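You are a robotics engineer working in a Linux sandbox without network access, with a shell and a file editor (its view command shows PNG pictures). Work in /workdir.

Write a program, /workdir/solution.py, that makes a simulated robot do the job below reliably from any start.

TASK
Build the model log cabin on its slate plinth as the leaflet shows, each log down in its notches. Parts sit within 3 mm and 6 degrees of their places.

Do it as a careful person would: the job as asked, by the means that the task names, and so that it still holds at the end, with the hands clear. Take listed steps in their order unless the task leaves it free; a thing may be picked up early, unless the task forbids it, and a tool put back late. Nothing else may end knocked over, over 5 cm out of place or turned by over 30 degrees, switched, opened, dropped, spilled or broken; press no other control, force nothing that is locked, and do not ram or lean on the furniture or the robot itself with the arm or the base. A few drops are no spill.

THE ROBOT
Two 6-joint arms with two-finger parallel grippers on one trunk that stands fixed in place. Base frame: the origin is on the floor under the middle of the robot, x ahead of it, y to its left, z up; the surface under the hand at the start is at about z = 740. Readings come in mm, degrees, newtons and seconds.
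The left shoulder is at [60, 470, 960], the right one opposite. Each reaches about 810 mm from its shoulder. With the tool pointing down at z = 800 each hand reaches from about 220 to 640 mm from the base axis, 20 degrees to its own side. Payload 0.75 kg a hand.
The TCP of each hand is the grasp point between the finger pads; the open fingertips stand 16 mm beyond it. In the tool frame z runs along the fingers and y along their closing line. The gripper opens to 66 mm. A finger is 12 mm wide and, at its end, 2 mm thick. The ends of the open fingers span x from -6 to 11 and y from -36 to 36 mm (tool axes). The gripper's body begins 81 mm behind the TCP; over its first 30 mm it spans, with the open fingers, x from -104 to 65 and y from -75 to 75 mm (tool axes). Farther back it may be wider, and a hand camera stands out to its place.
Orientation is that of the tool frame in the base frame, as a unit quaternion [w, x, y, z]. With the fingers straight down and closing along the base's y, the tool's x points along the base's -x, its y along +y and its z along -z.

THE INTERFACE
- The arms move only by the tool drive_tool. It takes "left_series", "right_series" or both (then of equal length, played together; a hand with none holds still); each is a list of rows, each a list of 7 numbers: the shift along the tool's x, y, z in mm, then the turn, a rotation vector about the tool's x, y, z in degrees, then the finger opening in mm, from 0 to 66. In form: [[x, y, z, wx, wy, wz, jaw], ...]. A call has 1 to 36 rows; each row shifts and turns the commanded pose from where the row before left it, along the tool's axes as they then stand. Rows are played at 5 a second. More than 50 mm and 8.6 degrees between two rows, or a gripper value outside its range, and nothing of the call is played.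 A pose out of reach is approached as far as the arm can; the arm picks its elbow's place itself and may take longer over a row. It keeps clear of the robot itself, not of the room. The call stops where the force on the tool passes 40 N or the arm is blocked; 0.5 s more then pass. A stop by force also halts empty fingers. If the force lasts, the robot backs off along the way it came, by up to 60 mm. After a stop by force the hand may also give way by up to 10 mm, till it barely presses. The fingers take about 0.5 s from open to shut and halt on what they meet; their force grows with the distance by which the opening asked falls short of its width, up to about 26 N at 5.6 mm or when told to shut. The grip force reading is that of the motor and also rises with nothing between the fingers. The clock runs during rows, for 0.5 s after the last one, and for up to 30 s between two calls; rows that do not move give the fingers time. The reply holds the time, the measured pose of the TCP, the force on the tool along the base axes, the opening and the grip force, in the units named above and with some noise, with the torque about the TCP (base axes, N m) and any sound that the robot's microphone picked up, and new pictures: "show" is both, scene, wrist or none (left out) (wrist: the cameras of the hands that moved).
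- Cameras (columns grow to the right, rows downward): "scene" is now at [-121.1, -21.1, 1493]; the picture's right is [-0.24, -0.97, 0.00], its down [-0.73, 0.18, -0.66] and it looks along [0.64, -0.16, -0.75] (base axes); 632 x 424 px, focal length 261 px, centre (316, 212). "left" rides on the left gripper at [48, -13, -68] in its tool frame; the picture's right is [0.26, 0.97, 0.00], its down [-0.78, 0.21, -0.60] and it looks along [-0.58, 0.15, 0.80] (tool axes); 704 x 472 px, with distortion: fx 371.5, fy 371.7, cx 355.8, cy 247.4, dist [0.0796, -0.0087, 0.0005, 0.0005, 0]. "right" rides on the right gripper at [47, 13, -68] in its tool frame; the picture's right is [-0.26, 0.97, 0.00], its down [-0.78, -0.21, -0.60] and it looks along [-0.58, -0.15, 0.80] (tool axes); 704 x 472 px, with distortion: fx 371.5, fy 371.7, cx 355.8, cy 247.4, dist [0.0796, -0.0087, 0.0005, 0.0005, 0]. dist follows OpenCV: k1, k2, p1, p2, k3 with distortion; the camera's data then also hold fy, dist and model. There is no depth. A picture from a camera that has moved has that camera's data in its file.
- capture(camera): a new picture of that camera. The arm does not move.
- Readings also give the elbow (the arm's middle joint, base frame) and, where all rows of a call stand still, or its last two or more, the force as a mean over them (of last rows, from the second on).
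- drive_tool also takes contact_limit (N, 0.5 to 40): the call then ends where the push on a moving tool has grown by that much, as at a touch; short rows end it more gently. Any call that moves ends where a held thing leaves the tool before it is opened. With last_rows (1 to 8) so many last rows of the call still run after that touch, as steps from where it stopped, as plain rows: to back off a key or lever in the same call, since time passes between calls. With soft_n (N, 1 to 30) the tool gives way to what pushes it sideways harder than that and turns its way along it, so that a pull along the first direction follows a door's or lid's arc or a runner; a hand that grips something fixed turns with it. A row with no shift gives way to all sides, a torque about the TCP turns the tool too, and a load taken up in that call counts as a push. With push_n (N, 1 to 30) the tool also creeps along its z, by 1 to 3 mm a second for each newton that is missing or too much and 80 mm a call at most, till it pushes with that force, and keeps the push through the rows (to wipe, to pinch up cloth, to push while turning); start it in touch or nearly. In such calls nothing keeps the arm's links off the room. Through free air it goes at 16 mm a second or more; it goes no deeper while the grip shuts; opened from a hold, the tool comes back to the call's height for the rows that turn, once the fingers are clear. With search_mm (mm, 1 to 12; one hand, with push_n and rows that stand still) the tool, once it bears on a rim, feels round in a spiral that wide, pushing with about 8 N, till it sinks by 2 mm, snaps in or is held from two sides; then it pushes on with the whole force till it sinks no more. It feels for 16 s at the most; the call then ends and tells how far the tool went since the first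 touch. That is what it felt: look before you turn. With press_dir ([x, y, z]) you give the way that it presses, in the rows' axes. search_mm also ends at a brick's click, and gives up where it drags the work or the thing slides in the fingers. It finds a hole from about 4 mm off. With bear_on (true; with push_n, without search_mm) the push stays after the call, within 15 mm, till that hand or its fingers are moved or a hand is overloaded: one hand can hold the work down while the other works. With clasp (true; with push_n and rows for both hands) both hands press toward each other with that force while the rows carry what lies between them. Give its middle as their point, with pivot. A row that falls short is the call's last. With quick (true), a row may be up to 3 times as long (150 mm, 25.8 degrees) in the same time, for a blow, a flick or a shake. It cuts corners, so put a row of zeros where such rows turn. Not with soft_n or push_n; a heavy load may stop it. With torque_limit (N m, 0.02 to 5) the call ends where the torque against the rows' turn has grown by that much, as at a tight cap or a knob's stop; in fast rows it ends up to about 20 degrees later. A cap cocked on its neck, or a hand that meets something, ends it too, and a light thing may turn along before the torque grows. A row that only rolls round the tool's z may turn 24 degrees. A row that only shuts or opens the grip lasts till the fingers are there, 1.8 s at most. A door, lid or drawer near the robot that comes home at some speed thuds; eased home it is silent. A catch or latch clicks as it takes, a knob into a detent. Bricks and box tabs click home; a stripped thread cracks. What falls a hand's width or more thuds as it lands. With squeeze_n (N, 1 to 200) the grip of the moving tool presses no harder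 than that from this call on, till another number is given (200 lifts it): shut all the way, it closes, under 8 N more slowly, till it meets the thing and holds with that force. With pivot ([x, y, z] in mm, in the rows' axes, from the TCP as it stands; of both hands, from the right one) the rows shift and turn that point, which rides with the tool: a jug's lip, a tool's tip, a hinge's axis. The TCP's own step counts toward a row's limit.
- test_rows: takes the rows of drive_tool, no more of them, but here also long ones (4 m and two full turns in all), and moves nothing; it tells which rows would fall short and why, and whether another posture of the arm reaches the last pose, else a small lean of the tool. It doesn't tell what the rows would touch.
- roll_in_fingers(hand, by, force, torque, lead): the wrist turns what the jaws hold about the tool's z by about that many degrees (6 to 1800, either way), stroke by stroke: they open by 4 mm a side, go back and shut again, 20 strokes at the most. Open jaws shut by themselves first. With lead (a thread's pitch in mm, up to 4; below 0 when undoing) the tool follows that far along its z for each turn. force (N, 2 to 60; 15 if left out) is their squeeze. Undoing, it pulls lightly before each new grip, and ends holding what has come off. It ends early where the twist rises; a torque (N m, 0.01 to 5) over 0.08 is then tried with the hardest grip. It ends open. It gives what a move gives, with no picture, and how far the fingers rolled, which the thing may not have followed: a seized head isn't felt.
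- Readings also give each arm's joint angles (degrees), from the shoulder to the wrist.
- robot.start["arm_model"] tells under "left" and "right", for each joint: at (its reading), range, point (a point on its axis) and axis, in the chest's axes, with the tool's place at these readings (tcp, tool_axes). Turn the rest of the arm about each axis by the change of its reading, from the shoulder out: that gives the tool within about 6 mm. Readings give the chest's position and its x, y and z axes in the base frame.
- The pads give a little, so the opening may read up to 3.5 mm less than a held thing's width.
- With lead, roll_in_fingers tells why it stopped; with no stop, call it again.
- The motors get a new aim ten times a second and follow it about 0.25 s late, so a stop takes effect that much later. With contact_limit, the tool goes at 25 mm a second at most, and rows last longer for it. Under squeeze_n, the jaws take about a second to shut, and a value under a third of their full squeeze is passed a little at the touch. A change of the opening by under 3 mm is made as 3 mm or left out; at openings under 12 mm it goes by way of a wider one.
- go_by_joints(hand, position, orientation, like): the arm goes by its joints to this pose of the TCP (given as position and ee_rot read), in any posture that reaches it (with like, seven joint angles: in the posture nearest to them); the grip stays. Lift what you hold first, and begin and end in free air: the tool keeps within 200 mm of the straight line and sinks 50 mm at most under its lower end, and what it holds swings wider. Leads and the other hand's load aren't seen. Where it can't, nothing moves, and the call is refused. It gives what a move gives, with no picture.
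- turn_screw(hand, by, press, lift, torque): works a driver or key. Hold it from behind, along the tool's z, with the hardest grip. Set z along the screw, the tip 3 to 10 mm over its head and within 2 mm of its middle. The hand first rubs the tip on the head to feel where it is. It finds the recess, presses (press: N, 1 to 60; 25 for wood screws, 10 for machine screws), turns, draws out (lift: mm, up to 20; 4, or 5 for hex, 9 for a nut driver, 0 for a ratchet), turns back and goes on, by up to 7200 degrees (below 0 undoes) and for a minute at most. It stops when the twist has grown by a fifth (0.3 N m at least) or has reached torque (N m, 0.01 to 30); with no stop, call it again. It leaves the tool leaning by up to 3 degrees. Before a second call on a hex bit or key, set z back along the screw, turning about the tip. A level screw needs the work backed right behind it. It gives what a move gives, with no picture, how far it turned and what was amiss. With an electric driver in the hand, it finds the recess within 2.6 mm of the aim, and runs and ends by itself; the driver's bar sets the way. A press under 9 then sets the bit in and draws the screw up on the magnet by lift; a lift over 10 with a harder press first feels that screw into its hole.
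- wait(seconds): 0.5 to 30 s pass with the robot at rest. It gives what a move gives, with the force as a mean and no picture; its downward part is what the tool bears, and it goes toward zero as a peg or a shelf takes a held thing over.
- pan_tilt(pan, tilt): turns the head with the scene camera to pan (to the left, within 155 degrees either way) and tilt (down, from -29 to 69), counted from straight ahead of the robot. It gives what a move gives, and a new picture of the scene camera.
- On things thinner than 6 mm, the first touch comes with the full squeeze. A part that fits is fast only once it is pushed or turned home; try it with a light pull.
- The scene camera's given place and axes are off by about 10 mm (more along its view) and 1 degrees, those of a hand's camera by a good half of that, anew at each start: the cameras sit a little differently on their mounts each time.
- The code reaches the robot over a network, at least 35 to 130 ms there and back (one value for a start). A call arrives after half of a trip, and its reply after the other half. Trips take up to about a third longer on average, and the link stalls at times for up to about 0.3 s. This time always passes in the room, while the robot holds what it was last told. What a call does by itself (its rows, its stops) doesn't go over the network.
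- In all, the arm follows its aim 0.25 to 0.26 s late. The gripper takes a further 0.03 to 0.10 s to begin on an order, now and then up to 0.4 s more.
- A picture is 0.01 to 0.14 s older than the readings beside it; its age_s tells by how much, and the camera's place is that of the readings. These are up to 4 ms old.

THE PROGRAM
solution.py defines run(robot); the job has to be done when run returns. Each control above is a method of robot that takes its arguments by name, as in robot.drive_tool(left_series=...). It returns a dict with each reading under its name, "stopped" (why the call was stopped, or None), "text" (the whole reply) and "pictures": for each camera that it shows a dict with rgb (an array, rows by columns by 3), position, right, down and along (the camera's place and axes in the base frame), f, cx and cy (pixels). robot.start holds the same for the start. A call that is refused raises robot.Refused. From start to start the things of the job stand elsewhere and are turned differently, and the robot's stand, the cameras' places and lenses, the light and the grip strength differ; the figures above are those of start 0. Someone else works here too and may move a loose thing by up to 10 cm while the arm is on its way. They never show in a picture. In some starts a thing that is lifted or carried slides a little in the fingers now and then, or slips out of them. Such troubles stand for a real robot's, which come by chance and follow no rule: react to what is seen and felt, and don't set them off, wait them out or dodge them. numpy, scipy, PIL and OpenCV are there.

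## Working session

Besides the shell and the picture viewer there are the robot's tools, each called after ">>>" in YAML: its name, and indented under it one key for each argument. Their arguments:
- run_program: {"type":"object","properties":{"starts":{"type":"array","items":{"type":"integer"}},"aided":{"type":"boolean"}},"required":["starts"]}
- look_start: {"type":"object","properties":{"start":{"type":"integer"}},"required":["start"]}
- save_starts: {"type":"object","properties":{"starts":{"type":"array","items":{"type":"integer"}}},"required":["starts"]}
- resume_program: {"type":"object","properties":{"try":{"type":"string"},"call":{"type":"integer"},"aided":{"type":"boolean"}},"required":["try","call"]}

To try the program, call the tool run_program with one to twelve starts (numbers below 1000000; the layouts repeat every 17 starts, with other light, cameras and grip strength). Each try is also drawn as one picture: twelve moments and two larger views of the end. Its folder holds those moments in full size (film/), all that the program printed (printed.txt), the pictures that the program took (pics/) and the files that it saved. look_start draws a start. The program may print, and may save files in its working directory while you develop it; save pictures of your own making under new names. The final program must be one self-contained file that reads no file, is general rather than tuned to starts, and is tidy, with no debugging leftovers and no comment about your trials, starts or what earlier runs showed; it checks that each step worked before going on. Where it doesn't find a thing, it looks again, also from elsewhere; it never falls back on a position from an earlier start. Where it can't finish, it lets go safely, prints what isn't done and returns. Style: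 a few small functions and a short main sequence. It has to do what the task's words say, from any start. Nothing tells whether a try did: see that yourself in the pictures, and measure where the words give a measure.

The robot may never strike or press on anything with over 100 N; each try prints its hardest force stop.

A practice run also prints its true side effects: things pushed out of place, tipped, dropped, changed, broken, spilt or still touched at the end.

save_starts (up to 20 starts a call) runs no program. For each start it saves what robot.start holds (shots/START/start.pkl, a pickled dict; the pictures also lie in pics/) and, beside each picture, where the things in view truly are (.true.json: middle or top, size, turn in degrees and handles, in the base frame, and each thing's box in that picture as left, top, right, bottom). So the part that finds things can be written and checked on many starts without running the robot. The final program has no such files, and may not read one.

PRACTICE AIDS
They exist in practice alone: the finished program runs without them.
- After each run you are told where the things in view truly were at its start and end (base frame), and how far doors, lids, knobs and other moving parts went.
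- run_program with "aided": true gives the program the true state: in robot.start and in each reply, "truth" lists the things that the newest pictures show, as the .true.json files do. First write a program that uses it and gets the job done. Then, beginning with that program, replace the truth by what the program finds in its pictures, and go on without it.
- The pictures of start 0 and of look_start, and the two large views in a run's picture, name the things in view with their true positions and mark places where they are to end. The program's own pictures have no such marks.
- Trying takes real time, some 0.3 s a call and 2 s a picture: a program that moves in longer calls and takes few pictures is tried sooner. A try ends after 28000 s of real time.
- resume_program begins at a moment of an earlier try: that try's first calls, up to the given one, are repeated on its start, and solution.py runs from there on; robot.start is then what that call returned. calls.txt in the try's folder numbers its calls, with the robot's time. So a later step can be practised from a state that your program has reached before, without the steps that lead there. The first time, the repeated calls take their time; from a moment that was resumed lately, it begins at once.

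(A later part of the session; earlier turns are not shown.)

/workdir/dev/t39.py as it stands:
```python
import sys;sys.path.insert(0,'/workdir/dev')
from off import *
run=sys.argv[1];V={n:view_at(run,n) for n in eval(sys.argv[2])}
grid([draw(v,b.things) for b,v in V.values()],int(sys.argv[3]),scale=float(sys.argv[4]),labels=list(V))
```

>>> run_program:
  starts: [169,170,171,172,173,174,175,182,183]
  aided: true

```text
start 169: the program ran to its end; ended at 2148 s after 1586 calls; force stops 0; side effects: none; picture: runs/040_start169/film.png
truly, at the start (base frame, mm): cabin plinth middle [447.0, -214.0, 757.0], turned -97.0 degrees; short log middle [278.0, -434.0, 759.0], turned -94.0 degrees; long log middle [270.0, 148.0, 759.0], turned -87.0 degrees; short log middle [330.0, -437.0, 759.0], turned -94.0 degrees; long log middle [322.0, 150.0, 759.0], turned -87.0 degrees; short log middle [382.0, -441.0, 759.0], turned -94.0 degrees; long log middle [374.0, 152.0, 759.0], turned -87.0 degrees; short log middle [434.0, -444.0, 759.0], turned -94.0 degrees; long log middle [426.0, 155.0, 759.0], turned -87.0 degrees; short log middle [486.0, -447.0, 759.0], turned -94.0 degrees; long log middle [478.0, 157.0, 759.0], turned -87.0 degrees; short log middle [538.0, -450.0, 759.0], turned -94.0 degrees; long log middle [530.0, 159.0, 759.0], turned -87.0 degrees; gable middle [269.0, -588.0, 772.0], turned -94.0 degrees; gable middle [321.0, -591.0, 772.0], turned -94.0 degrees; long log middle [405.0, 32.0, 759.0], turned 3.0 degrees
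truly, at the end (base frame, mm): cabin plinth middle [447.0, -214.0, 757.0], turned -97.0 degrees; short log middle [465.0, -159.0, 806.0], turned 173.0 degrees; long log middle [419.0, -211.0, 777.0], turned -97.0 degrees; short log middle [452.0, -274.0, 806.0], turned 173.0 degrees; long log middle [499.0, -220.0, 797.0], turned -97.0 degrees; short log middle [452.0, -273.0, 767.0], turned 173.0 degrees; long log middle [419.0, -212.0, 797.0], turned -97.0 degrees; short log middle [466.0, -158.0, 767.0], turned 173.0 degrees; long log middle [499.0, -221.0, 816.0], turned 84.0 degrees; short log middle [452.0, -274.0, 787.0], turned 173.0 degrees; long log middle [419.0, -212.0, 816.0], turned 83.0 degrees; short log middle [466.0, -158.0, 787.0], turned 174.0 degrees; gable middle [466.0, -159.0, 839.0], turned 173.0 degrees; long log middle [498.0, -220.0, 777.0], turned 83.0 degrees; toy door middle [400.0, -209.0, 786.0], turned -97.0 degrees; cabin roof middle [459.0, -216.0, 857.0], turned -97.0 degrees
The cabin is built.

start 170: the program ran to its end; ended at 2771 s after 2000 calls; force stops 0; side effects: none; picture: runs/040_start170/film.png
truly, at the start (base frame, mm): cabin plinth middle [436.0, -211.0, 757.0], turned -85.0 degrees; short log middle [278.0, -443.0, 759.0], turned -92.0 degrees; long log middle [269.0, 149.0, 759.0], turned -89.0 degrees; short log middle [330.0, -445.0, 759.0], turned -92.0 degrees; long log middle [323.0, 109.0, 759.0], turned 80.0 degrees; short log middle [382.0, -447.0, 759.0], turned -92.0 degrees; long log middle [373.0, 150.0, 759.0], turned -89.0 degrees; short log middle [434.0, -450.0, 759.0], turned -92.0 degrees; long log middle [425.0, 150.0, 759.0], turned -89.0 degrees; short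 log middle [486.0, -452.0, 759.0], turned -92.0 degrees; long log middle [477.0, 151.0, 759.0], turned -89.0 degrees; short log middle [537.0, -454.0, 759.0], turned -92.0 degrees; long log middle [529.0, 152.0, 759.0], turned -89.0 degrees; gable middle [271.0, -597.0, 772.0], turned -92.0 degrees; gable middle [323.0, -599.0, 772.0], turned -92.0 degrees; long log middle [475.0, 32.0, 759.0], turned -177.0 degrees
truly, at the end (base frame, mm): cabin plinth middle [436.0, -211.0, 757.0], turned -85.0 degrees; short log middle [444.0, -153.0, 806.0], turned -173.0 degrees; long log middle [408.0, -214.0, 777.0], turned -84.0 degrees; short log middle [456.0, -269.0, 806.0], turned -173.0 degrees; long log middle [488.0, -206.0, 777.0], turned 96.0 degrees; short log middle [453.0, -268.0, 767.0], turned -175.0 degrees; long log middle [489.0, -205.0, 797.0], turned -84.0 degrees; short log middle [443.0, -153.0, 767.0], turned -175.0 degrees; long log middle [409.0, -215.0, 797.0], turned 96.0 degrees; short log middle [454.0, -268.0, 787.0], turned -174.0 degrees; long log middle [489.0, -206.0, 816.0], turned -84.0 degrees; short log middle [443.0, -153.0, 787.0], turned -174.0 degrees; long log middle [410.0, -215.0, 816.0], turned 96.0 degrees; gable middle [443.0, -152.0, 839.0], turned -174.0 degrees; long log middle [449.0, -210.0, 851.0], turned 95.0 degrees; toy door middle [389.0, -215.0, 786.0], turned -85.0 degrees
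Trouble: the right hand lost its part
Trouble: the right hand lost its part
The cabin is built.

start 171: the program ran to its end; ended at 2133 s after 1566 calls; force stops 0; side effects: none; picture: runs/040_start171/film.png
truly, at the start (base frame, mm): cabin plinth middle [416.0, -189.0, 757.0], turned -5.0 degrees; short log middle [270.0, -458.0, 759.0], turned -88.0 degrees; long log middle [261.0, 145.0, 759.0], turned -85.0 degrees; short log middle [322.0, -456.0, 759.0], turned -88.0 degrees; long log middle [313.0, 149.0, 759.0], turned -85.0 degrees; short log middle [374.0, -455.0, 759.0], turned -88.0 degrees; long log middle [365.0, 154.0, 759.0], turned -85.0 degrees; short log middle [426.0, -453.0, 759.0], turned -88.0 degrees; long log middle [417.0, 159.0, 759.0], turned -85.0 degrees; short log middle [478.0, -451.0, 759.0], turned -88.0 degrees; long log middle [468.0, 164.0, 759.0], turned -85.0 degrees; short log middle [530.0, -449.0, 759.0], turned -88.0 degrees; long log middle [520.0, 168.0, 759.0], turned -85.0 degrees; gable middle [276.0, -612.0, 772.0], turned -88.0 degrees; gable middle [327.0, -610.0, 772.0], turned -88.0 degrees; long log middle [402.0, 35.0, 759.0], turned 5.0 degrees
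truly, at the end (base frame, mm): cabin plinth middle [416.0, -189.0, 757.0], turned -5.0 degrees; short log middle [358.0, -172.0, 806.0], turned 85.0 degrees; long log middle [420.0, -137.0, 777.0], turned 175.0 degrees; long log middle [420.0, -137.0, 797.0], turned 175.0 degrees; long log middle [413.0, -216.0, 797.0], turned 175.0 degrees; short log middle [359.0, -172.0, 787.0], turned 85.0 degrees; long log middle [420.0, -137.0, 816.0], turned -5.0 degrees; short log middle [359.0, -172.0, 767.0], turned 85.0 degrees; long log middle [413.0, -217.0, 816.0], turned 175.0 degrees; long log middle [416.0, -176.0, 851.0], turned 175.0 degrees; gable middle [358.0, -172.0, 839.0], turned -95.0 degrees; long log middle [413.0, -217.0, 777.0], turned -5.0 degrees; toy door middle [412.0, -235.0, 786.0], turned -5.0 degrees; cabin roof middle [416.0, -177.0, 857.0], turned -5.0 degrees; toy chimney middle [468.0, -181.0, 899.0], turned -5.0 degrees; toy flagpole middle [313.0, -252.0, 823.0], turned -60.0 degrees
The cabin is built.

start 172: the program ran to its end; ended at 2233 s after 1677 calls; force stops 0; side effects: none; picture: runs/040_start172/film.png
truly, at the start (base frame, mm): cabin plinth middle [450.0, -311.0, 757.0], turned 174.0 degrees; short log middle [327.0, -549.0, 759.0], turned -93.0 degrees; long log middle [321.0, 83.0, 759.0], turned -97.0 degrees; short log middle [379.0, -551.0, 759.0], turned -93.0 degrees; long log middle [373.0, 77.0, 759.0], turned -97.0 degrees; short log middle [431.0, -554.0, 759.0], turned -93.0 degrees; long log middle [424.0, 71.0, 759.0], turned -97.0 degrees; short log middle [483.0, -556.0, 759.0], turned -93.0 degrees; long log middle [476.0, 65.0, 759.0], turned -97.0 degrees; short log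 middle [535.0, -559.0, 759.0], turned -93.0 degrees; long log middle [527.0, 59.0, 759.0], turned -97.0 degrees; short log middle [587.0, -562.0, 759.0], turned -93.0 degrees; long log middle [579.0, 53.0, 759.0], turned -97.0 degrees; gable middle [320.0, -702.0, 772.0], turned -93.0 degrees; gable middle [372.0, -705.0, 772.0], turned -93.0 degrees; long log middle [436.0, -53.0, 759.0], turned -7.0 degrees
truly, at the end (base frame, mm): cabin plinth middle [450.0, -311.0, 757.0], turned 174.0 degrees; short log middle [507.0, -329.0, 806.0], turned 84.0 degrees; long log middle [453.0, -283.0, 777.0], turned 174.0 degrees; short log middle [391.0, -318.0, 767.0], turned 84.0 degrees; long log middle [445.0, -363.0, 797.0], turned 174.0 degrees; short log middle [506.0, -329.0, 767.0], turned 84.0 degrees; long log middle [454.0, -283.0, 797.0], turned -6.0 degrees; short log middle [391.0, -316.0, 787.0], turned 84.0 degrees; long log middle [444.0, -362.0, 816.0], turned 173.0 degrees; short log middle [506.0, -329.0, 787.0], turned 83.0 degrees; long log middle [453.0, -283.0, 816.0], turned 174.0 degrees; short log middle [391.0, -316.0, 806.0], turned 84.0 degrees; gable middle [390.0, -316.0, 839.0], turned 84.0 degrees; gable middle [507.0, -329.0, 839.0], turned 84.0 degrees; long log middle [445.0, -363.0, 777.0], turned -6.0 degrees; toy door middle [455.0, -265.0, 786.0], turned -6.0 degrees
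Trouble: the long log is not where it was
The cabin is built.

start 173: the program ran to its end; ended at 2036 s after 1473 calls; force stops 0; side effects: none; picture: runs/040_start173/film.png
truly, at the start (base frame, mm): cabin plinth middle [379.0, -323.0, 757.0], turned -91.0 degrees; short log middle [227.0, -555.0, 759.0], turned -92.0 degrees; long log middle [225.0, 40.0, 759.0], turned -89.0 degrees; short log middle [279.0, -556.0, 759.0], turned -92.0 degrees; long log middle [277.0, 42.0, 759.0], turned -89.0 degrees; short log middle [331.0, -558.0, 759.0], turned -92.0 degrees; long log middle [332.0, 24.0, 759.0], turned 99.0 degrees; short log middle [382.0, -559.0, 759.0], turned -92.0 degrees; long log middle [381.0, 44.0, 759.0], turned -89.0 degrees; short log middle [434.0, -561.0, 759.0], turned -92.0 degrees; long log middle [433.0, 45.0, 759.0], turned -89.0 degrees; short log middle [486.0, -562.0, 759.0], turned -92.0 degrees; long log middle [537.0, 57.0, 750.0], turned 92.0 degrees; gable middle [222.0, -709.0, 772.0], turned -92.0 degrees; gable middle [274.0, -710.0, 772.0], turned -92.0 degrees; long log middle [358.0, -79.0, 759.0], turned 1.0 degrees
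truly, at the end (base frame, mm): cabin plinth middle [379.0, -323.0, 757.0], turned -91.0 degrees; short log middle [393.0, -265.0, 806.0], turned -2.0 degrees; long log middle [351.0, -322.0, 797.0], turned -92.0 degrees; short log middle [390.0, -381.0, 806.0], turned -2.0 degrees; long log middle [431.0, -324.0, 777.0], turned -92.0 degrees; short log middle [393.0, -265.0, 787.0], turned -2.0 degrees; long log middle [351.0, -322.0, 777.0], turned 89.0 degrees; short log middle [390.0, -381.0, 767.0], turned -1.0 degrees; long log middle [431.0, -324.0, 816.0], turned -92.0 degrees; short log middle [393.0, -265.0, 767.0], turned -2.0 degrees; long log middle [351.0, -322.0, 816.0], turned -92.0 degrees; short log middle [390.0, -381.0, 787.0], turned -2.0 degrees; long log middle [392.0, -324.0, 851.0], turned -91.0 degrees; gable middle [393.0, -265.0, 839.0], turned -1.0 degrees; long log middle [432.0, -324.0, 797.0], turned 88.0 degrees; toy door middle [333.0, -323.0, 786.0], turned 89.0 degrees
The cabin is built.

start 174: the program ran to its end; ended at 2119 s after 1607 calls; force stops 0; side effects: none; picture: runs/040_start174/film.png
truly, at the start (base frame, mm): cabin plinth middle [431.0, -220.0, 757.0], turned -89.0 degrees; short log middle [280.0, -438.0, 759.0], turned -90.0 degrees; long log middle [270.0, 191.0, 759.0], turned -92.0 degrees; short log middle [332.0, -438.0, 759.0], turned -90.0 degrees; long log middle [322.0, 189.0, 759.0], turned -92.0 degrees; short log middle [384.0, -438.0, 759.0], turned -90.0 degrees; long log middle [374.0, 187.0, 759.0], turned -92.0 degrees; short log middle [436.0, -438.0, 759.0], turned -90.0 degrees; long log middle [426.0, 185.0, 759.0], turned -92.0 degrees; short log middle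 [488.0, -438.0, 759.0], turned -90.0 degrees; long log middle [478.0, 183.0, 759.0], turned -92.0 degrees; short log middle [540.0, -438.0, 759.0], turned -90.0 degrees; long log middle [565.0, 228.0, 758.0], turned -71.0 degrees; gable middle [280.0, -592.0, 772.0], turned -90.0 degrees; gable middle [332.0, -592.0, 772.0], turned -90.0 degrees; long log middle [395.0, 64.0, 759.0], turned -2.0 degrees
truly, at the end (base frame, mm): cabin plinth middle [431.0, -220.0, 757.0], turned -89.0 degrees; short log middle [442.0, -162.0, 806.0], turned -178.0 degrees; long log middle [483.0, -218.0, 777.0], turned -89.0 degrees; short log middle [444.0, -278.0, 806.0], turned -178.0 degrees; long log middle [483.0, -218.0, 797.0], turned -89.0 degrees; short log middle [444.0, -277.0, 767.0], turned -179.0 degrees; long log middle [483.0, -219.0, 816.0], turned 91.0 degrees; short log middle [442.0, -161.0, 767.0], turned -179.0 degrees; long log middle [403.0, -221.0, 797.0], turned -89.0 degrees; short log middle [444.0, -277.0, 787.0], turned -179.0 degrees; long log middle [403.0, -221.0, 816.0], turned 91.0 degrees; short log middle [442.0, -161.0, 787.0], turned -179.0 degrees; long log middle [443.0, -221.0, 851.0], turned 91.0 degrees; gable middle [441.0, -162.0, 839.0], turned 1.0 degrees; long log middle [403.0, -220.0, 777.0], turned 91.0 degrees; toy door middle [384.0, -221.0, 786.0], turned -89.0 degrees
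The cabin is built.

start 175: the program ran to its end; ended at 2124 s after 1599 calls; force stops 0; side effects: none; picture: runs/040_start175/film.png
truly, at the start (base frame, mm): cabin plinth middle [395.0, -306.0, 757.0], turned 96.0 degrees; short log middle [225.0, -564.0, 759.0], turned -88.0 degrees; long log middle [223.0, 66.0, 759.0], turned -89.0 degrees; short log middle [277.0, -562.0, 759.0], turned -88.0 degrees; long log middle [275.0, 67.0, 759.0], turned -89.0 degrees; short log middle [329.0, -560.0, 759.0], turned -88.0 degrees; long log middle [327.0, 68.0, 759.0], turned -89.0 degrees; short log middle [381.0, -558.0, 759.0], turned -88.0 degrees; long log middle [379.0, 69.0, 759.0], turned -89.0 degrees; short log middle [433.0, -556.0, 759.0], turned -88.0 degrees; long log middle [431.0, 70.0, 759.0], turned -89.0 degrees; short log middle [485.0, -554.0, 759.0], turned -88.0 degrees; long log middle [483.0, 71.0, 759.0], turned -89.0 degrees; gable middle [231.0, -718.0, 772.0], turned -88.0 degrees; gable middle [283.0, -716.0, 772.0], turned -88.0 degrees; long log middle [320.0, -72.0, 759.0], turned 1.0 degrees
truly, at the end (base frame, mm): cabin plinth middle [395.0, -306.0, 757.0], turned 96.0 degrees; long log middle [424.0, -302.0, 777.0], turned -84.0 degrees; short log middle [378.0, -248.0, 806.0], turned 6.0 degrees; long log middle [344.0, -311.0, 777.0], turned -84.0 degrees; short log middle [378.0, -249.0, 767.0], turned 6.0 degrees; long log middle [343.0, -310.0, 797.0], turned -85.0 degrees; long log middle [423.0, -302.0, 797.0], turned -84.0 degrees; short log middle [378.0, -249.0, 787.0], turned 6.0 degrees; long log middle [423.0, -302.0, 816.0], turned -84.0 degrees; long log middle [383.0, -307.0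, 851.0], turned 96.0 degrees; gable middle [377.0, -250.0, 839.0], turned 6.0 degrees; long log middle [343.0, -310.0, 816.0], turned 96.0 degrees; cabin roof middle [383.0, -306.0, 857.0], turned 96.0 degrees; toy chimney middle [377.0, -255.0, 899.0], turned -174.0 degrees; toy flagpole middle [476.0, -394.0, 823.0], turned -125.0 degrees; log cabin leaflet middle [670.0, -273.0, 873.0], turned -96.0 degrees
Trouble: the long log is not where it was
The cabin is built.

start 182: the program ran to its end; ended at 2596 s after 1761 calls; force stops 0; side effects: none; picture: runs/040_start182/film.png
truly, at the start (base frame, mm): cabin plinth middle [473.0, -310.0, 757.0], turned -95.0 degrees; short log middle [324.0, -535.0, 759.0], turned -91.0 degrees; long log middle [324.0, 88.0, 759.0], turned -92.0 degrees; short log middle [376.0, -536.0, 759.0], turned -91.0 degrees; long log middle [376.0, 86.0, 759.0], turned -92.0 degrees; short log middle [428.0, -536.0, 759.0], turned -91.0 degrees; long log middle [428.0, 84.0, 759.0], turned -92.0 degrees; short log middle [480.0, -537.0, 759.0], turned -91.0 degrees; long log middle [480.0, 82.0, 759.0], turned -92.0 degrees; short log middle [532.0, -538.0, 759.0], turned -91.0 degrees; long log middle [532.0, 79.0, 759.0], turned -92.0 degrees; short log middle [584.0, -538.0, 759.0], turned -91.0 degrees; long log middle [627.0, 75.0, 757.0], turned 56.0 degrees; gable middle [322.0, -689.0, 772.0], turned -91.0 degrees; gable middle [374.0, -690.0, 772.0], turned -91.0 degrees; long log middle [481.0, -38.0, 759.0], turned -174.0 degrees
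truly, at the end (base frame, mm): cabin plinth middle [473.0, -310.0, 757.0], turned -95.0 degrees; short log middle [490.0, -253.0, 806.0], turned -4.0 degrees; long log middle [524.0, -313.0, 777.0], turned -94.0 degrees; short log middle [480.0, -368.0, 767.0], turned -5.0 degrees; long log middle [445.0, -307.0, 777.0], turned -95.0 degrees; short log middle [490.0, -253.0, 767.0], turned -4.0 degrees; long log middle [524.0, -313.0, 797.0], turned -95.0 degrees; short log middle [480.0, -368.0, 787.0], turned -5.0 degrees; long log middle [445.0, -307.0, 797.0], turned -95.0 degrees; short log middle [489.0, -252.0, 787.0], turned -5.0 degrees; long log middle [525.0, -313.0, 816.0], turned 85.0 degrees; short log middle [480.0, -368.0, 806.0], turned -4.0 degrees; long log middle [485.0, -310.0, 851.0], turned -95.0 degrees; gable middle [490.0, -253.0, 839.0], turned 175.0 degrees; long log middle [445.0, -307.0, 816.0], turned 86.0 degrees; toy door middle [427.0, -306.0, 786.0], turned -94.0 degrees
Trouble: the right hand lost its part
Trouble: the long log is not where it was
The cabin is built.

start 183: the program ran to its end; ended at 2282 s after 1721 calls; force stops 0; side effects: none; picture: runs/040_start183/film.png
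truly, at the start (base frame, mm): cabin plinth middle [398.0, -229.0, 757.0], turned -91.0 degrees; short log middle [230.0, -438.0, 759.0], turned -90.0 degrees; long log middle [210.0, 176.0, 759.0], turned -91.0 degrees; short log middle [282.0, -438.0, 759.0], turned -90.0 degrees; long log middle [263.0, 218.0, 759.0], turned 100.0 degrees; short log middle [334.0, -438.0, 759.0], turned -90.0 degrees; long log middle [314.0, 174.0, 759.0], turned -91.0 degrees; short log middle [386.0, -438.0, 759.0], turned -90.0 degrees; long log middle [366.0, 173.0, 759.0], turned -91.0 degrees; short log middle [438.0, -438.0, 759.0], turned -90.0 degrees; long log middle [418.0, 172.0, 759.0], turned -91.0 degrees; short log middle [490.0, -438.0, 759.0], turned -90.0 degrees; long log middle [470.0, 171.0, 759.0], turned -91.0 degrees; gable middle [230.0, -592.0, 772.0], turned -90.0 degrees; gable middle [282.0, -592.0, 772.0], turned -90.0 degrees; long log middle [381.0, 50.0, 759.0], turned 172.0 degrees
truly, at the end (base frame, mm): cabin plinth middle [398.0, -229.0, 757.0], turned -91.0 degrees; short log middle [412.0, -171.0, 806.0], turned 179.0 degrees; long log middle [411.0, -229.0, 851.0], turned -92.0 degrees; short log middle [409.0, -288.0, 806.0], turned 179.0 degrees; long log middle [370.0, -229.0, 797.0], turned 89.0 degrees; short log middle [411.0, -172.0, 787.0], turned 179.0 degrees; long log middle [370.0, -228.0, 777.0], turned -91.0 degrees; short log middle [408.0, -287.0, 787.0], turned 178.0 degrees; long log middle [450.0, -230.0, 797.0], turned -91.0 degrees; short log middle [409.0, -286.0, 767.0], turned 179.0 degrees; long log middle [451.0, -229.0, 816.0], turned 88.0 degrees; short log middle [412.0, -171.0, 767.0], turned 179.0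 degrees; long log middle [371.0, -228.0, 816.0], turned 88.0 degrees; gable middle [412.0, -171.0, 839.0], turned -1.0 degrees; long log middle [450.0, -230.0, 777.0], turned -91.0 degrees; toy door middle [352.0, -227.0, 786.0], turned -91.0 degrees
Trouble: the right hand lost its part
The cabin is built.
```

```bash
cd /workdir; export OMP_NUM_THREADS=1 OPENBLAS_NUM_THREADS=1; python dev/score.py 040; cat dev/t88.py | head -30
```

```text
040_start169 L16 END [] call 1586 | retries [] | straightened 19 | passes 3
   MINE 0.5 0.8 1.0 0.9 0.5 0.7 0.4 0.6 1.0 0.4 0.3 0.9 1.0 0.4 0.3 1.6 0.6 0.1 0.5
   TRUE 0.4 0.5 1.2 0.6 1.0 0.5 0.5 1.5 1.1 1.8 0.9 1.6 - 1.6 1.5 1.1 - - - | yaw<=1 tilt<=0
040_start170 L0 END [] call 2000 | retries [4] | straightened 19 | passes 4
   MINE 0.4 0.2 0.9 1.0 0.3 0.6 0.5 0.3 1.7 0.2 0.7 0.5 1.0 2.8 0.9 1.1 1.1 1.0 0.4
   TRUE 0.6 0.9 0.6 0.7 0.8 0.9 1.7 1.8 3.1 1.3 1.1 2.4 - 2.0 1.0 1.0 - - - | yaw<=2 tilt<=0
   14:right hand lost its part call 1282 ; 16:right hand lost its part call 1643
040_start171 L1 END [] call 1566 | retries [] | straightened 19 | passes 3
   MINE 0.4 0.5 0.6 0.7 1.1 0.9 0.4 0.8 0.7 0.4 0.3 0.8 0.3 0.5 0.5 0.7 0.6 1.1 0.6
   TRUE 0.9 0.6 0.7 0.7 1.2 0.6 0.7 1.0 1.3 1.5 0.9 0.9 - 1.3 1.7 1.4 - - - | yaw<=0 tilt<=0
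040_start172 L2 END [] call 1677 | retries [17] | straightened 19 | passes 1
   MINE 1.0 0.4 0.4 0.6 1.0 0.9 0.5 1.3 0.7 0.4 0.3 0.6 0.8 0.8 0.2 0.6 0.7 1.3 0.4
   TRUE 0.9 0.6 0.6 0.5 1.2 0.6 0.6 1.2 1.3 0.9 1.4 0.7 - 1.9 1.2 1.0 - - - | yaw<=1 tilt<=0
   7:long log is not where it was call 587
040_start173 L3 END [] call 1473 | retries [] | straightened 19 | passes 1
   MINE 0.7 0.4 0.4 0.5 0.7 0.7 0.9 0.6 0.2 0.5 1.3 0.5 0.4 0.6 0.7 0.2 0.3 0.7 0.9
   TRUE 0.5 0.8 0.6 0.6 0.5 0.8 0.7 0.6 0.7 1.0 0.8 0.8 - 1.3 1.2 1.2 - - - | yaw<=1 tilt<=0
040_start174 L4 END [] call 1607 | retries [] | straightened 19 | passes 4
   MINE 0.8 1.2 0.8 0.7 0.7 0.4 1.3 0.3 1.1 0.2 0.8 0.1 1.0 0.5 0.6 1.2 0.3 0.4 0.3
   TRUE 0.9 0.9 1.2 0.6 0.9 0.9 1.2 0.6 0.8 0.7 0.8 0.8 - 1.1 1.6 1.4 - - - | yaw<=1 tilt<=0
040_start175 L5 END [] call 1599 | retries [] | straightened 19 | passes 1
   MINE 0.5 0.9 0.9 0.7 0.7 0.6 0.3 0.9 0.6 0.6 0.5 0.8 0.7 1.1 0.5 0.8 0.5 0.6 0.4
   TRUE 1.5 1.0 1.3 1.7 1.5 1.0 1.5 1.2 2.2 2.1 1.6 1.3 - 1.1 1.0 0.7 - - - | yaw<=1 tilt<=0
   6:long log is not where it was call 505
040_start182 L12 END [] call 1761 | retries [] | straightened 19 | passes 2
   MINE 1.1 0.8 1.0 0.2 0.6 0.6 2.1 0.4 1.1 0.3 0.4 0.7 0.4 0.8 0.6 0.6 0.7 0.9 0.5
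   TRUE 0.9 0.6 2.0 0.7 0.9 1.9 2.0 0.7 1.1 0.8 1.7 0.9 - 1.3 1.1 1.3 - - - | yaw<=1 tilt<=0
   6:right hand lost its part call 551 ; 6:long log is not where it was call 645
040_start183 L13 END [] call 1721 | retries [] | straightened 19 | passes 3
   MINE 1.0 0.5 1.3 0.4 1.0 0.4 1.8 0.8 1.4 0.6 1.3 1.0 0.5 0.2 0.4 1.0 0.5 0.4 0.4
   TRUE 1.3 0.8 0.6 0.6 1.3 0.9 0.6 0.6 1.1 1.0 1.3 1.2 - 1.1 1.2 0.9 - - - | yaw<=1 tilt<=0
   9:right hand lost its part call 759
import glob,re,sys,numpy as np
np.set_printoptions(suppress=True,linewidth=200,precision=2)
A=[];H=[[],[]]
for d in sorted(glob.glob('/workdir/runs/%s_*'%sys.argv[1])):
    L=open(d+'/out.txt').read().splitlines();a=[l for l in L if l.startswith('  ALL')]
    kind='';sunk=0
    for l in L:
        if l.startswith('STEP'): kind=l.split()[3]
        if l.startswith('  SUNK'): sunk=1
        if l.startswith('  hold') and l.count('[')==1:
            if kind=='log': H[sunk].append(float(l.split()[2]))
            sunk=0
    if not a: continue
    v=[float(x) for x in a[-1].split('tilt')[0].split()[1:]]
    if len(v)==19:
        A.append(v)
        if max(v)>1.9: print(d[-11:],v)
A=np.array(A);print(len(A));print('med',np.median(A,0));print('max',A.max(0))
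for h in H: print(len(h),np.sort(h)[:10])
```

```bash
cd /workdir; grep "INSPECT\|TROUBLE\|ALL\|STRAIGHT\|^STEP\|aim:" runs/040_start170/out.txt | sed -n '/STEP 13/,$p' | sed 's/vs nominal \[[^]]*\]//' | cut -c1-150
```

```text
STEP 13 gable call 1128 time 1462.4 cpu 137 14:56:04
  aim:  seat [-0.32  0.03 -0.    0.    0.    0.  ] part [ 3.23 -3.32 33.08 -0.52 -0.08 -0.19] rise 33.7
  aim:  seat [-0.29  0.03 -0.    0.    0.    0.  ] part [-1.04  0.34  2.03  0.59 -0.13 -0.18] rise 2.7
  STRAIGHTENED [ 0.58  0.2   0.15  0.57 -0.59  0.05]
INSPECT 13 gable 0.79 0.80 [ 0.28  0.2   0.28  0.03 -0.06 -0.13] off 0.4 rise 0.3 call 1197
  ALL 0.5 0.4 0.7 0.4 0.3 0.4 0.8 0.4 1.3 0.4 0.5 0.3 0.6 0.4 tilt [ 0.04 -0.09] z 739.7
STEP 14 gable call 1200 time 1545.5 cpu 141 14:57:29
  aim:  seat [0. 0. 0. 0. 0. 0.] part [ 3.6  -0.87 22.93  6.09  0.88  0.98] rise 29.7
  aim:  seat [-0.04  0.02 -0.   -0.    0.    0.09] part [-0.81  2.89  1.69  1.73  0.82  1.12] rise 3.7
  aim:  seat [-0.05  0.06 -0.   -0.    0.    0.09] part [-0.4   3.52 37.04  0.8   0.64  1.91] rise 38.0
TROUBLE the right hand lost its part call 1282 
INSPECT 13 gable 0.77 0.79 [ 0.58  2.68  0.02 -0.01  0.24  1.85] off 2.8 rise 0.1 call 1426
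  ALL 0.5 0.6 0.5 0.1 0.6 0.4 0.6 0.9 2.2 1.3 1.3 2.5 0.5 2.8 tilt [ 0.01 -0.02] z 740.0
INSPECT 12 door 0.65 0.77 [-0.46 -1.11  0.19 -0.29  0.    0.01] off 1.1 rise 0.2 call 1432
  ALL 0.5 0.4 0.7 0.3 0.7 0.6 1.0 1.8 1.9 1.7 1.8 3.1 1.1 3.0 tilt [ 0.02 -0.08] z 739.8
STEP 14 gable call 1432 time 2012.8 cpu 250 15:07:00
  aim:  seat [ 0.07  0.68 -0.   -0.01  0.    1.89] part [-0.26 -2.62 35.53  0.03 -0.29 -0.23] rise 35.6
  aim:  seat [ 0.07  0.7  -0.   -0.    0.    1.87] part [ 0.03  1.35  1.6  -0.01  0.31  1.31] rise 1.7
  STRAIGHTENED [ 0.26  0.65  0.47 -0.44  0.65 -0.41]
INSPECT 13 gable 0.78 0.78 [ 0.76  2.78  0.18  0.2  -0.08  1.22] off 2.8 rise 0.4 call 1511
INSPECT 14 gable 0.78 0.78 [-0.02  0.87  0.3   0.1   0.07  0.2 ] off 0.9 rise 0.4 call 1511
  ALL 0.5 0.5 0.7 0.3 0.7 0.5 1.0 1.7 2.4 1.6 0.8 2.6 0.6 2.8 0.9 tilt [ 0.05 -0.08] z 739.9
STEP 15 long log call 1514 time 2101.3 cpu 254 15:08:47
  aim:  seat [ 0.14  1.37  0.   -0.   -0.    0.47] part [ 0.07 -2.12 38.05 -0.44  0.49  0.02] rise 38.8
  aim:  seat [ 0.15  1.45  0.   -0.   -0.    0.4 ] part [-0.19  1.95  1.07  0.22  0.08  0.59] rise 1.2
  STRAIGHTENED [-0.28  0.88  0.59  0.07  0.07 -0.06]
INSPECT 15 long log 0.78 0.79 [-0.24  1.14  0.09 -0.48 -0.01 -0.01] off 1.2 rise 0.2 call 1615
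  ALL 0.3 0.4 0.6 0.5 0.7 0.4 1.0 1.4 2.2 1.4 0.7 2.1 0.3 1.7 0.8 1.2 tilt [ 0.05 -0.09] z 739.9
STEP 16 roof call 1619 time 2235.6 cpu 260 15:11:40
TROUBLE the right hand lost its part call 1643 
INSPECT 15 long log 0.78 0.77 [-0.18  1.07  0.01 -0.51 -0.03 -0.05] off 1.1 rise 0.1 call 1729
  ALL 0.2 0.4 0.6 0.5 0.7 0.5 1.1 1.4 2.1 1.4 0.6 2.0 0.4 1.5 0.7 1.1 tilt [ 0.01 -0.01] z 740.0
INSPECT 12 door 0.67 0.77 [-0.34 -1.13  0.11 -0.34 -0.06 -0.08] off 1.0 rise 0.1 call 1735
  ALL 0.5 0.3 0.7 0.4 0.6 0.4 1.2 1.6 2.0 1.5 0.9 1.8 1.0 1.4 0.8 1.6 tilt [ 0.03 -0.04] z 739.9
STEP 16 roof call 1735 time 2443.9 cpu 272 15:14:41
  aim:  seat [0.08 0.79 0.   0.   0.   0.  ] part [ 1.79 -1.22 37.08 -0.14 -0.24 -0.08] rise 37.6
  aim:  seat [0.08 0.79 0.   0.   0.   0.  ] part [ 0.99  0.4   0.33  0.1  -0.22 -0.06] rise 0.8
  STRAIGHTENED [0.46 0.21 0.35 0.02 0.04 0.11]
INSPECT 16 roof 0.76 0.82 [ 0.33  1.17  0.15 -0.02  0.07  0.23] off 1.2 rise 0.3 call 1803
  ALL 0.4 0.4 0.7 0.3 0.7 0.5 0.9 1.7 1.9 1.6 0.8 1.8 1.0 1.5 0.9 1.7 1.2 tilt [ 0.03 -0.06] z 739.9
STEP 17 chimney call 1806 time 2527.1 cpu 275 15:16:03
  aim:  seat [ 0.43  1.53  0.09 -0.02  0.07  0.28] part [ 0.5  -1.8  44.47 -0.35 -0.   -0.26] rise 44.5
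  aim:  seat [ 0.45  1.63  0.09 -0.02  0.07  0.31] part [ 0.84  1.63  1.03 -0.5   0.1  -0.08] rise 1.0
  STRAIGHTENED [ 0.04  0.25 -0.09 -0.48  0.65  0.23]
INSPECT 17 chimney 0.79 0.83 [ 0.73  0.47  0.01 -0.18 -0.    0.25] off 0.9 rise 0.1 call 1886
  ALL 0.4 0.4 0.7 0.2 0.7 0.5 0.8 1.7 1.9 1.4 0.9 1.8 1.0 1.4 0.8 1.6 1.1 0.9 tilt [ 0.04 -0.06] z 739.9
STEP 18 flagpole call 1889 time 2616.8 cpu 278 15:17:50
  aim:  seat [0. 0. 0. 0. 0. 0.] part [ 2.22  1.02 52.93 -0.69 -0.06 -0.4 ] rise 53.0
  aim:  seat [0. 0. 0. 0. 0. 0.] part [ 0.6  -0.31  1.3  -0.72  0.27  0.05] rise 1.4
  STRAIGHTENED [-0.25  0.    0.25 -0.35  0.3   0.18]
INSPECT 18 flagpole 0.73 0.76 [-0.54 -0.01 -0.09 -0.02  0.08  0.16] off 0.5 rise -0.1 call 1972
  ALL 0.5 0.2 0.8 0.3 0.6 0.4 0.9 1.7 1.7 1.5 0.7 1.7 1.3 1.3 0.7 1.4 1.3 1.1 0.5 tilt [ 0.05 -0.03] z 739.9
INSPECT 18 flagpole 0.74 0.77 [-0.53 -0.07  0.06 -0.08  0.12  0.05] off 0.4 rise 0.1 call 1982
  ALL 0.5 0.2 0.7 0.3 0.6 0.4 1.0 1.7 1.6 1.5 0.8 1.8 1.2 1.4 0.8 1.5 1.4 1.1 0.4 tilt [ 0.05 -0.03] z 739.9
INSPECT 17 chimney 0.80 0.80 [ 0.87  0.44 -0.03 -0.11 -0.01  0.26] off 1.0 rise 0.0 call 1988
  ALL 0.5 0.2 0.7 0.3 0.6 0.4 0.8 1.7 1.7 1.5 0.8 1.8 1.2 1.4 0.8 1.5 1.1 1.0 0.3 tilt [ 0.05 -0.03] z 739.9
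INSPECT 16 roof 0.74 0.81 [0.52 0.89 0.04 0.03 0.17 0.29] off 1.1 rise 0.3 call 1994
  ALL 0.5 0.3 0.7 0.3 0.6 0.4 0.9 1.8 1.7 1.5 0.8 1.8 1.2 1.4 0.8 1.6 1.1 1.0 0.5 tilt [ 0.04 -0.05] z 739.8
```

```bash
cd /workdir; sed -n '/^STEP 14/,/^STEP 14 gable call 1432/p' runs/040_start170/out.txt | grep -v "creep\|slack\|resync" | cut -c1-165 | head -70
```

```text
STEP 14 gable call 1200 time 1545.5 cpu 141 14:57:29
plan right gable [ 329.26 -586.87  749.3 ] cost 1.8 grip 8 jaw 35 [-43.03  37.38 110.64  26.42  53.39  28.52] [ 0.02  0.5  -0.87] cant 0
  seen 0.78 [ 0.16 -0.29 -0.    0.    0.   -0.19] call 1204
  gap 17.8 19.3
  seating 0.5 direct 0.5 onward 19.0
  watch [-41.06  39.89  68.81 -39.08  52.19  69.04] [  32.06 -262.52  -86.39]
  cabin 0.75 [ 0.17 -0.08  0.23 -0.   -0.09  0.03] [ 1.47 -2.03  2.48  0.43  0.2  -0.16]
  hold 0.12 0.38 [-6.56  0.03 13.37  1.42  6.19 -0.41] call 1231
  aim: vs nominal [-6.82  0.03 12.53  1.42  5.9  -0.42] seat [0. 0. 0. 0. 0. 0.] part [ 3.6  -0.87 22.93  6.09  0.88  0.98] rise 29.7
    sink 1.4 -> 11.1 owed 0.8 caught 0 [-0.68 -0.76  0.   -0.33  0.29  0.21] [0. 0.] [0.6, 1.7, 3.6]
    sink 1.4 -> 9.8 owed 0.0 caught 0 [-0.18  0.31  0.   -0.12  0.17  0.38] [0. 0.] [-1.7, -2.1, 3.2]
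    sink 1.4 -> 9.5 owed 1.1 caught 0 [-0.09  0.42  0.   -0.12  0.17  0.38] [0. 0.] [-1.6, -1.0, 3.6]
    sink 1.4 -> 9.2 owed 2.2 caught 0 [-1.11 -0.03  0.   -0.17  0.41  0.01] [0. 0.] [-0.2, 0.8, 5.7]
    sink 1.4 -> 9.1 owed 3.4 caught 0 [-1.21  0.06  0.   -0.06  0.42  0.04] [0. 0.] [-2.6, -1.6, 5.8]
    sink 1.4 -> 8.8 owed 4.6 caught 0 [-1.21 -0.21  0.   -0.15  0.41 -0.1 ] [0. 0.] [-1.5, -0.4, 7.3]
    sink 1.4 -> 8.6 owed 5.8 caught 0 [-1.71 -0.3   0.   -0.15  0.53 -0.09] [0. 0.] [-1.1, 0.1, 9.1]
    sink 1.4 -> 8.6 owed 7.2 caught 0 [-1.91 -0.57  0.   -0.27  0.64 -0.11] [0. 0.] [-1.8, -1.3, 11.1]
    sink 1.3 -> 8.4 owed 8.3 caught 0 [-1.92 -0.87  0.   -0.27  0.64 -0.11] [0. 0.] [-0.8, 0.4, 11.7]
    sink 0.2 -> 8.6 owed 8.7 caught 1 [-2.1  -1.16  0.   -0.38  0.63 -0.14] [0. 0.] [-1.4, -0.1, 11.1]
    sink 0.1 -> 7.6 owed 0.0 caught 2 [ 0.09 -0.99  0.   -0.41  0.15  0.08] [0. 0.] [-1.7, 0.4, 9.1]
    sink 1.4 -> 7.5 owed 1.3 caught 0 [ 0.29 -0.88  0.   -0.41  0.15  0.08] [0. 0.] [-1.5, 0.3, 10.8]
    sink 1.4 -> 6.7 owed 1.9 caught 0 [ 0.78 -0.72  0.   -0.31 -0.07  0.21] [0. 0.] [-3.3, 0.0, 11.7]
    sink 0.9 -> 6.7 owed 2.8 caught 0 [ 0.78 -0.8   0.   -0.4  -0.08  0.08] [0. 0.] [-3.5, -1.7, 12.2]
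    sink 0.1 -> 6.7 owed 2.9 caught 1 [ 0.57 -0.86  0.   -0.25  0.16 -0.12] [0. 0.] [-1.1, 1.0, 12.3]
    sink 0.1 -> 6.7 owed 3.0 caught 2 [ 0.34 -0.84  0.   -0.23  0.3  -0.23] [0. 0.] [-1.5, 0.9, 12.1]
  SUNK 6.7 caught 3 [ 0.34 -0.84  0.   -0.23  0.3  -0.23]
  cabin 0.81 [-0.8  -0.23  0.1   0.03 -0.12 -0.23] [ 0.61 -2.49  2.14  0.42 -0.22 -0.43]
  hold 0.51 0.51 [ 1.67 -0.    6.14  1.02  1.39 -0.77] call 1257
  aim: vs nominal [-5.15  0.02 18.67  2.48  7.28 -1.16] seat [-0.04  0.02 -0.   -0.    0.    0.09] part [-0.81  2.89  1.69  1.73  0.82  1.12] rise 3.7
  cabin 0.81 [-0.5  -0.12 -0.08  0.01 -0.08  0.  ] [ 0.16 -0.69  0.11 -0.08 -0.07 -0.1 ]
  hold 0.51 0.51 [-0.26 -0.04  0.15  0.1  -0.59 -0.77] call 1267
  aim: vs nominal [-5.41 -0.02 18.81  2.64  6.68 -1.9 ] seat [-0.05  0.06 -0.   -0.    0.    0.09] part [-0.4   3.52 37.04  0.8   0.64  1.91] rise 38.0
    sink 1.4 -> 10.9 owed 0.0 caught 0 [ 0.53  0.29  0.    0.16 -0.03  0.16] [0. 0.] [-0.1, 0.3, 1.5]
    sink 1.4 -> 9.7 owed 0.0 caught 0 [ 0.52 -0.08  0.    0.09 -0.04 -0.09] [0. 0.] [1.4, 0.2, 2.2]
    sink 1.4 -> 7.9 owed 0.0 caught 0 [ 0.09 -0.34  0.    0.09  0.08 -0.08] [0. 0.] [0.9, -0.2, 2.1]
    sink 1.4 -> 6.5 owed 0.0 caught 0 [-0.33 -0.42  0.    0.1   0.09 -0.08] [0. 0.] [0.5, 0.6, 0.6]
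    sink 1.4 -> 5.3 owed 0.0 caught 0 [ 0.15 -0.09  0.    0.12  0.09 -0.19] [0. 0.] [0.7, 0.3, 2.9]
STOPPED time: 1627.8
left_position: [414.6, 29.3, 943.2]
left_ee_rot: [0.222, 0.672, 0.662, -0.247]
left_wrist_force: [-1.7, 0.4, -0.7]
left_ft_torque: [-0.04, -0.03, 0.05]
left_finger_gap: 65.8
left_grip_force: 0.2
left_joint angles: [41.1, 28.7, 0.0, 79.9, 38.9, 52.3, -69.0]
left_elbow: [207.9, 341.0, 1195.0]
right_position: [431.8, -142.7, 871.1]
right_ee_rot: [-0.008, 0.975, 0.039, 0.216]
right_wrist_force: [1.1, 1.6, 1.1]
right_ft_torque: [-0.1, 0.01, -0.01]
right_finger_gap: 0.0
right_grip_force: 25.2
right_joint angles: [48.1, 23.9, 0.0, 97.9, -25.6, 42.6, -119.8]
right_elbow: [177.0, -339.1, 1210.0]
right joints allow a turn about the tool's z of: [290.0, -50.0]
chest position: [0.0, -0.1, 960.1]
chest axes: [[1.0, 0.0, 0.0], [0.0, 1.0, 0.0], [0.0, 0.0, 1.0]]
head pan, tilt: [-22.1, 63.5]
stopped in row 1 (right hand): the held thing left the tool; the commanded pose is now the measured one
TROUBLE the right hand lost its part call 1282 
plinth 0.77 [ 0.16  0.17  0.26 -0.09 -0.04  0.05]
  explain | leaflet 18519/19370 0.80 [ 617. -148.  743.] [ 0.02 -0.    1.  ]
  explain | roof 10068/1191 0.72 [ 463. -585.  749.] [-0.  0.  1.] | roof 8494/388 0.49 [ 463. -585.  749.] [ 0. -0.  1.]
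  explain | chimney 896/375 0.79 [437.   1. 749.] [0. 0. 1.]
  explain | flagpole 133/11 0.73 [519.  -7. 749.] [ 0. -0.  1.]
  explain | long log 2247/2247 0.79 [478.  46. 759.] [-0.  0.  1.] | short log 1824/1824 0.73 [494.  47. 759.] [-0.  0.  1.] | gable 1291/1291 0.51 [495.  46. 752.] 
survey gable 0.42 | leaflet 0.79 | roof 0.73 | chimney 0.79 | flagpole 0.73 | long log 0.78
  explain
  explain | short log 178/178 0.10 [ 431. -171.  805.] [-0.07  0.19  0.98]
  explain | short log 6/6 0.00 [ 467. -256.  750.] [ 0.07 -0.01  1.  ]
```

```bash
cd /workdir; sed -n '/^TROUBLE the right hand lost/,/^STEP 7/p' runs/040_start182/out.txt | grep -v "creep\|slack\|resync\|sink\|sides" | cut -c1-165 | head -50
```

```text
TROUBLE the right hand lost its part call 551 
plinth 0.77 [ 0.03 -0.21 -0.04 -0.03 -0.05 -0.19]
  explain | leaflet 16032/16726 0.78 [ 692. -358.  744.] [0.03 0.   1.  ]
  explain | roof 7859/1067 0.70 [ 514. -689.  749.] [-0.  0.  1.]
  explain | chimney 668/248 0.76 [ 492. -107.  749.] [ 0. -0.  1.]
  explain | door 475/403 0.71 [425. -96. 749.] [-0.  0.  1.]
  explain | flagpole 236/35 0.71 [571. -98. 749.] [0. 0. 1.]
  explain | gable 2118/2118 0.74 [ 329. -694.  749.] [-0.  0.  1.] | gable 1343/1343 0.38 [ 339. -694.  756.] [-0.05  0.99  0.1 ] | long log 1590/1590 0.45 [ 330. -6
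  explain | gable 1407/1407 0.69 [ 381. -695.  749.] [0. 0. 1.] | long log 854/854 0.38 [ 380. -712.  769.] [-0.16 -0.02  0.99] | short log 1167/1167 0.50 [ 380. -69
  explain | gable 1378/1378 0.53 [439.  72. 740.] [ 0.01 -0.11  0.99] | long log 1783/1783 0.78 [437.  80. 759.] [-0.  0.  1.] | short log 1520/1520 0.74 [436.  63. 
  explain | long log 1068/1068 0.77 [489.  78. 759.] [-0.  0.  1.] | short log 898/898 0.73 [488.  61. 759.] [0. 0. 1.]
  explain | long log 1567/1567 0.77 [480. -66. 759.] [-0.  0.  1.] | short log 1311/1311 0.70 [497. -64. 759.] [0. 0. 1.] | gable 966/966 0.49 [498. -65. 754.] [-0.0
  explain | long log 865/865 0.75 [541.  76. 759.] [-0.  0.  1.] | short log 741/741 0.71 [541.  59. 759.] [-0.  0.  1.]
  explain | long log 1316/1316 0.77 [ 331. -558.  759.] [-0.  0.  1.] | short log 1366/1366 0.79 [ 331. -540.  759.] [0. 0. 1.] | gable 1136/1136 0.61 [ 331. -540.  
  explain | long log 644/644 0.68 [ 591. -562.  759.] [0. 0. 1.] | short log 792/792 0.79 [ 591. -543.  759.] [-0. -0.  1.]
  explain | long log 576/576 0.77 [637.  71. 756.] [ 0.09 -0.14  0.99] | short log 496/496 0.73 [627.  56. 757.] [ 0.09 -0.11  0.99]
survey leaflet 0.73 | roof 0.72 | chimney 0.77 | door 0.74 | flagpole 0.72 | gable 0.75 | gable 0.70 | long log 0.79 | long log 0.77 | long log 0.77 | long log 0.75 
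INSPECT 4 short log 0.79 0.80 [ 0.09 -0.5   0.37  0.02  0.1   0.22] off 0.6 rise 0.4 call 634
INSPECT 5 short log 0.78 0.80 [-0.44 -0.03  0.31  0.18  0.36  0.05] off 0.5 rise 0.6 call 634
  ALL 0.5 0.4 0.7 0.3 0.6 0.5 tilt [ 0.03 -0.  ] z 740.0
INSPECT 4 short log 0.79 0.81 [ 0.07 -0.45  0.42 -0.02  0.15  0.17] off 0.6 rise 0.5 call 640
INSPECT 5 short log 0.76 0.81 [-0.45  0.04  0.34  0.14  0.31  0.08] off 0.6 rise 0.5 call 640
  ALL 0.5 0.4 0.8 0.3 0.6 0.6 tilt [ 0.06 -0.  ] z 740.0
STEP 6 long log call 640 time 1023.2 cpu 133 14:45:29
plan right long log [437.5   80.3  758.65] cost 6.0 grip 8 jaw 36 [ 51.72  73.83  37.03  21.8   45.24 131.95] [ 0.02  0.5  -0.87] cant 0
  seen 0.00 [  -0.06    0.25    0.44   -5.7  -134.88    0.11] call 645
TROUBLE the long log is not where it was call 645 
plinth 0.78 [ 0.37 -0.03 -0.04 -0.   -0.06 -0.01]
  explain | leaflet 15306/15925 0.78 [ 692. -358.  744.] [ 0.02 -0.    1.  ]
  explain | roof 8537/1155 0.70 [ 514. -689.  749.] [-0.  0.  1.]
  explain | chimney 804/240 0.76 [ 492. -107.  749.] [0. 0. 1.]
  explain | door 591/507 0.67 [425. -96. 749.] [-0. -0.  1.]
  explain | flagpole 175/32 0.72 [571. -98. 749.] [-0.  0.  1.]
  explain | long log 1855/1855 0.77 [481. -66. 759.] [0. 0. 1.] | short log 1567/1567 0.70 [463. -67. 759.] [0. 0. 1.]
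  explain | gable 1397/1397 0.68 [ 381. -695.  749.] [-0.  0.  1.] | long log 871/871 0.37 [ 380. -712.  767.] [-0.14  0.03  0.99] | short log 1182/1182 0.47 [ 380. 
  explain | gable 2088/2088 0.74 [ 329. -694.  749.] [ 0. -0.  1.] | gable 1308/1308 0.37 [ 339. -694.  756.] [-0.05  0.99  0.1 ] | long log 1570/1570 0.46 [ 330. -6
  explain | gable 1277/1277 0.54 [368. 106. 754.] [-0.03 -0.11  0.99] | long log 1769/1769 0.77 [368.  89. 759.] [ 0. -0.  1.] | short log 1465/1465 0.60 [368.  92. 
  explain | gable 675/675 0.56 [491.  60. 751.] [-0.03 -0.3   0.95] | long log 1039/1039 0.78 [489.  78. 759.] [0. 0. 1.] | short log 836/836 0.61 [490.  87. 759.] [
  explain | long log 1303/1303 0.76 [ 331. -558.  759.] [-0.  0.  1.] | short log 1351/1351 0.79 [ 331. -540.  759.] [0. 0. 1.] | gable 1129/1129 0.60 [ 331. -541.  
  explain | gable 596/596 0.54 [549.  67. 740.] [-0.04 -0.4   0.92] | long log 819/819 0.76 [541.  76. 759.] [0.   0.71 0.71] | short log 717/717 0.73 [541.  59. 759
  explain | gable 296/296 0.48 [637.  70. 752.] [0.   0.16 0.99] | long log 587/587 0.77 [636.  71. 757.] [ 0.09 -0.11  0.99] | short log 513/513 0.72 [627.  56. 758
  explain | gable 712/712 0.64 [ 595. -543.  753.] [-0.01 -0.59  0.81] | long log 668/668 0.70 [ 591. -561.  758.] [0.   0.05 1.  ] | short log 804/804 0.79 [ 591. -
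survey leaflet 0.73 | roof 0.72 | chimney 0.77 | door 0.73 | flagpole 0.72 | long log 0.77 | gable 0.69 | gable 0.75 | long log 0.80 | long log 0.79 | short log 0.79
INSPECT 4 short log 0.79 0.81 [ 0.09 -0.46  0.4   0.04  0.09  0.21] off 0.6 rise 0.5 call 720
INSPECT 5 short log 0.77 0.81 [-0.43  0.    0.27  0.12  0.34  0.01] off 0.5 rise 0.5 call 720
  ALL 0.4 0.4 0.7 0.3 0.6 0.5 tilt [ 0.01 -0.01] z 740.0
INSPECT 4 short log 0.79 0.81 [ 0.12 -0.45  0.38  0.05  0.12  0.22] off 0.6 rise 0.5 call 726
INSPECT 5 short log 0.78 0.81 [-0.47 -0.01  0.31  0.13  0.31  0.07] off 0.6 rise 0.5 call 726
  ALL 0.5 0.4 0.7 0.3 0.6 0.6 tilt [ 0.02 -0.02] z 740.0
STEP 6 long log call 726 time 1258.9 cpu 172 14:49:22
```

```bash
cd /workdir; cat > dev/t92.py <<'E'
import glob,re,numpy as np
for d in sorted(glob.glob('/workdir/runs/03[2-9]_*')+glob.glob('/workdir/runs/04*')):
    kind=''
    for l in open(d+'/out.txt'):
        if l.startswith('STEP'): kind=' '.join(l.split()[1:4])
        if l.startswith('  hold'):
            v=np.array(re.search(r'\[(.*?)\]',l)[1].split(),float);s=l.split()
            if np.linalg.norm(v[:3])>6 or abs(v[4])>9 or float(s[2])<.4: print(d[14:],kind.replace('call',''),s[1],s[2],v[[0,2,4]].round(0),s[-1],'pass' if l.count('[')>1 else '')
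E
python dev/t92.py | grep -v "035_start6[147]\|035_start7\|032_start23" | head -70
```

```text
033_start40 0 short log 0.66 0.67 [-7.  3.  4.] 109 
033_start40 16 roof  0.67 0.67 [1. 6. 1.] 1435 
034_start59 12 door  0.38 0.38 [-0. -0. -0.] 1005 
034_start59 14 gable  0.67 0.67 [-0. 10. -1.] 1122 
034_start73 15 long log 0.68 0.68 [3. 5. 6.] 1290 pass
035_start66 12 door  0.46 0.48 [ -3.  -4. -10.] 1137 pass
035_start66 18 flagpole  0.35 0.38 [ 6. -3.  2.] 1862 
036_start79 0 short log 0.71 0.71 [-1.  7.  0.] 105 
036_start83 12 door  0.36 0.36 [-0.  0.  0.] 1064 
036_start85 13 gable  0.63 0.65 [-0. 14. -0.] 1229 
037_start90 14 gable  0.67 0.68 [-3.  6.  1.] 1103 
037_start90 15 long log 0.61 0.61 [-2.  6.  6.] 1174 pass
037_start97 13 gable  0.34 0.34 [4. 2. 6.] 1093 
038_start160 12 door  0.38 0.38 [1. 0. 1.] 1128 
038_start166 17 chimney  0.24 0.29 [ -4.   3. -15.] 2017 
038_start176 15 long log 0.48 0.55 [5. 4. 0.] 1444 pass
040_start170 14 gable  0.12 0.38 [-7. 13.  6.] 1231 
040_start170 14 gable  0.51 0.51 [2. 6. 1.] 1257 
```

```bash
cd /workdir; export OMP_NUM_THREADS=1 OPENBLAS_NUM_THREADS=1; python dev/t39.py 040_start170 "[1230,1231,1266,1267]" 2 1.0
```

```text
(no output)
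```

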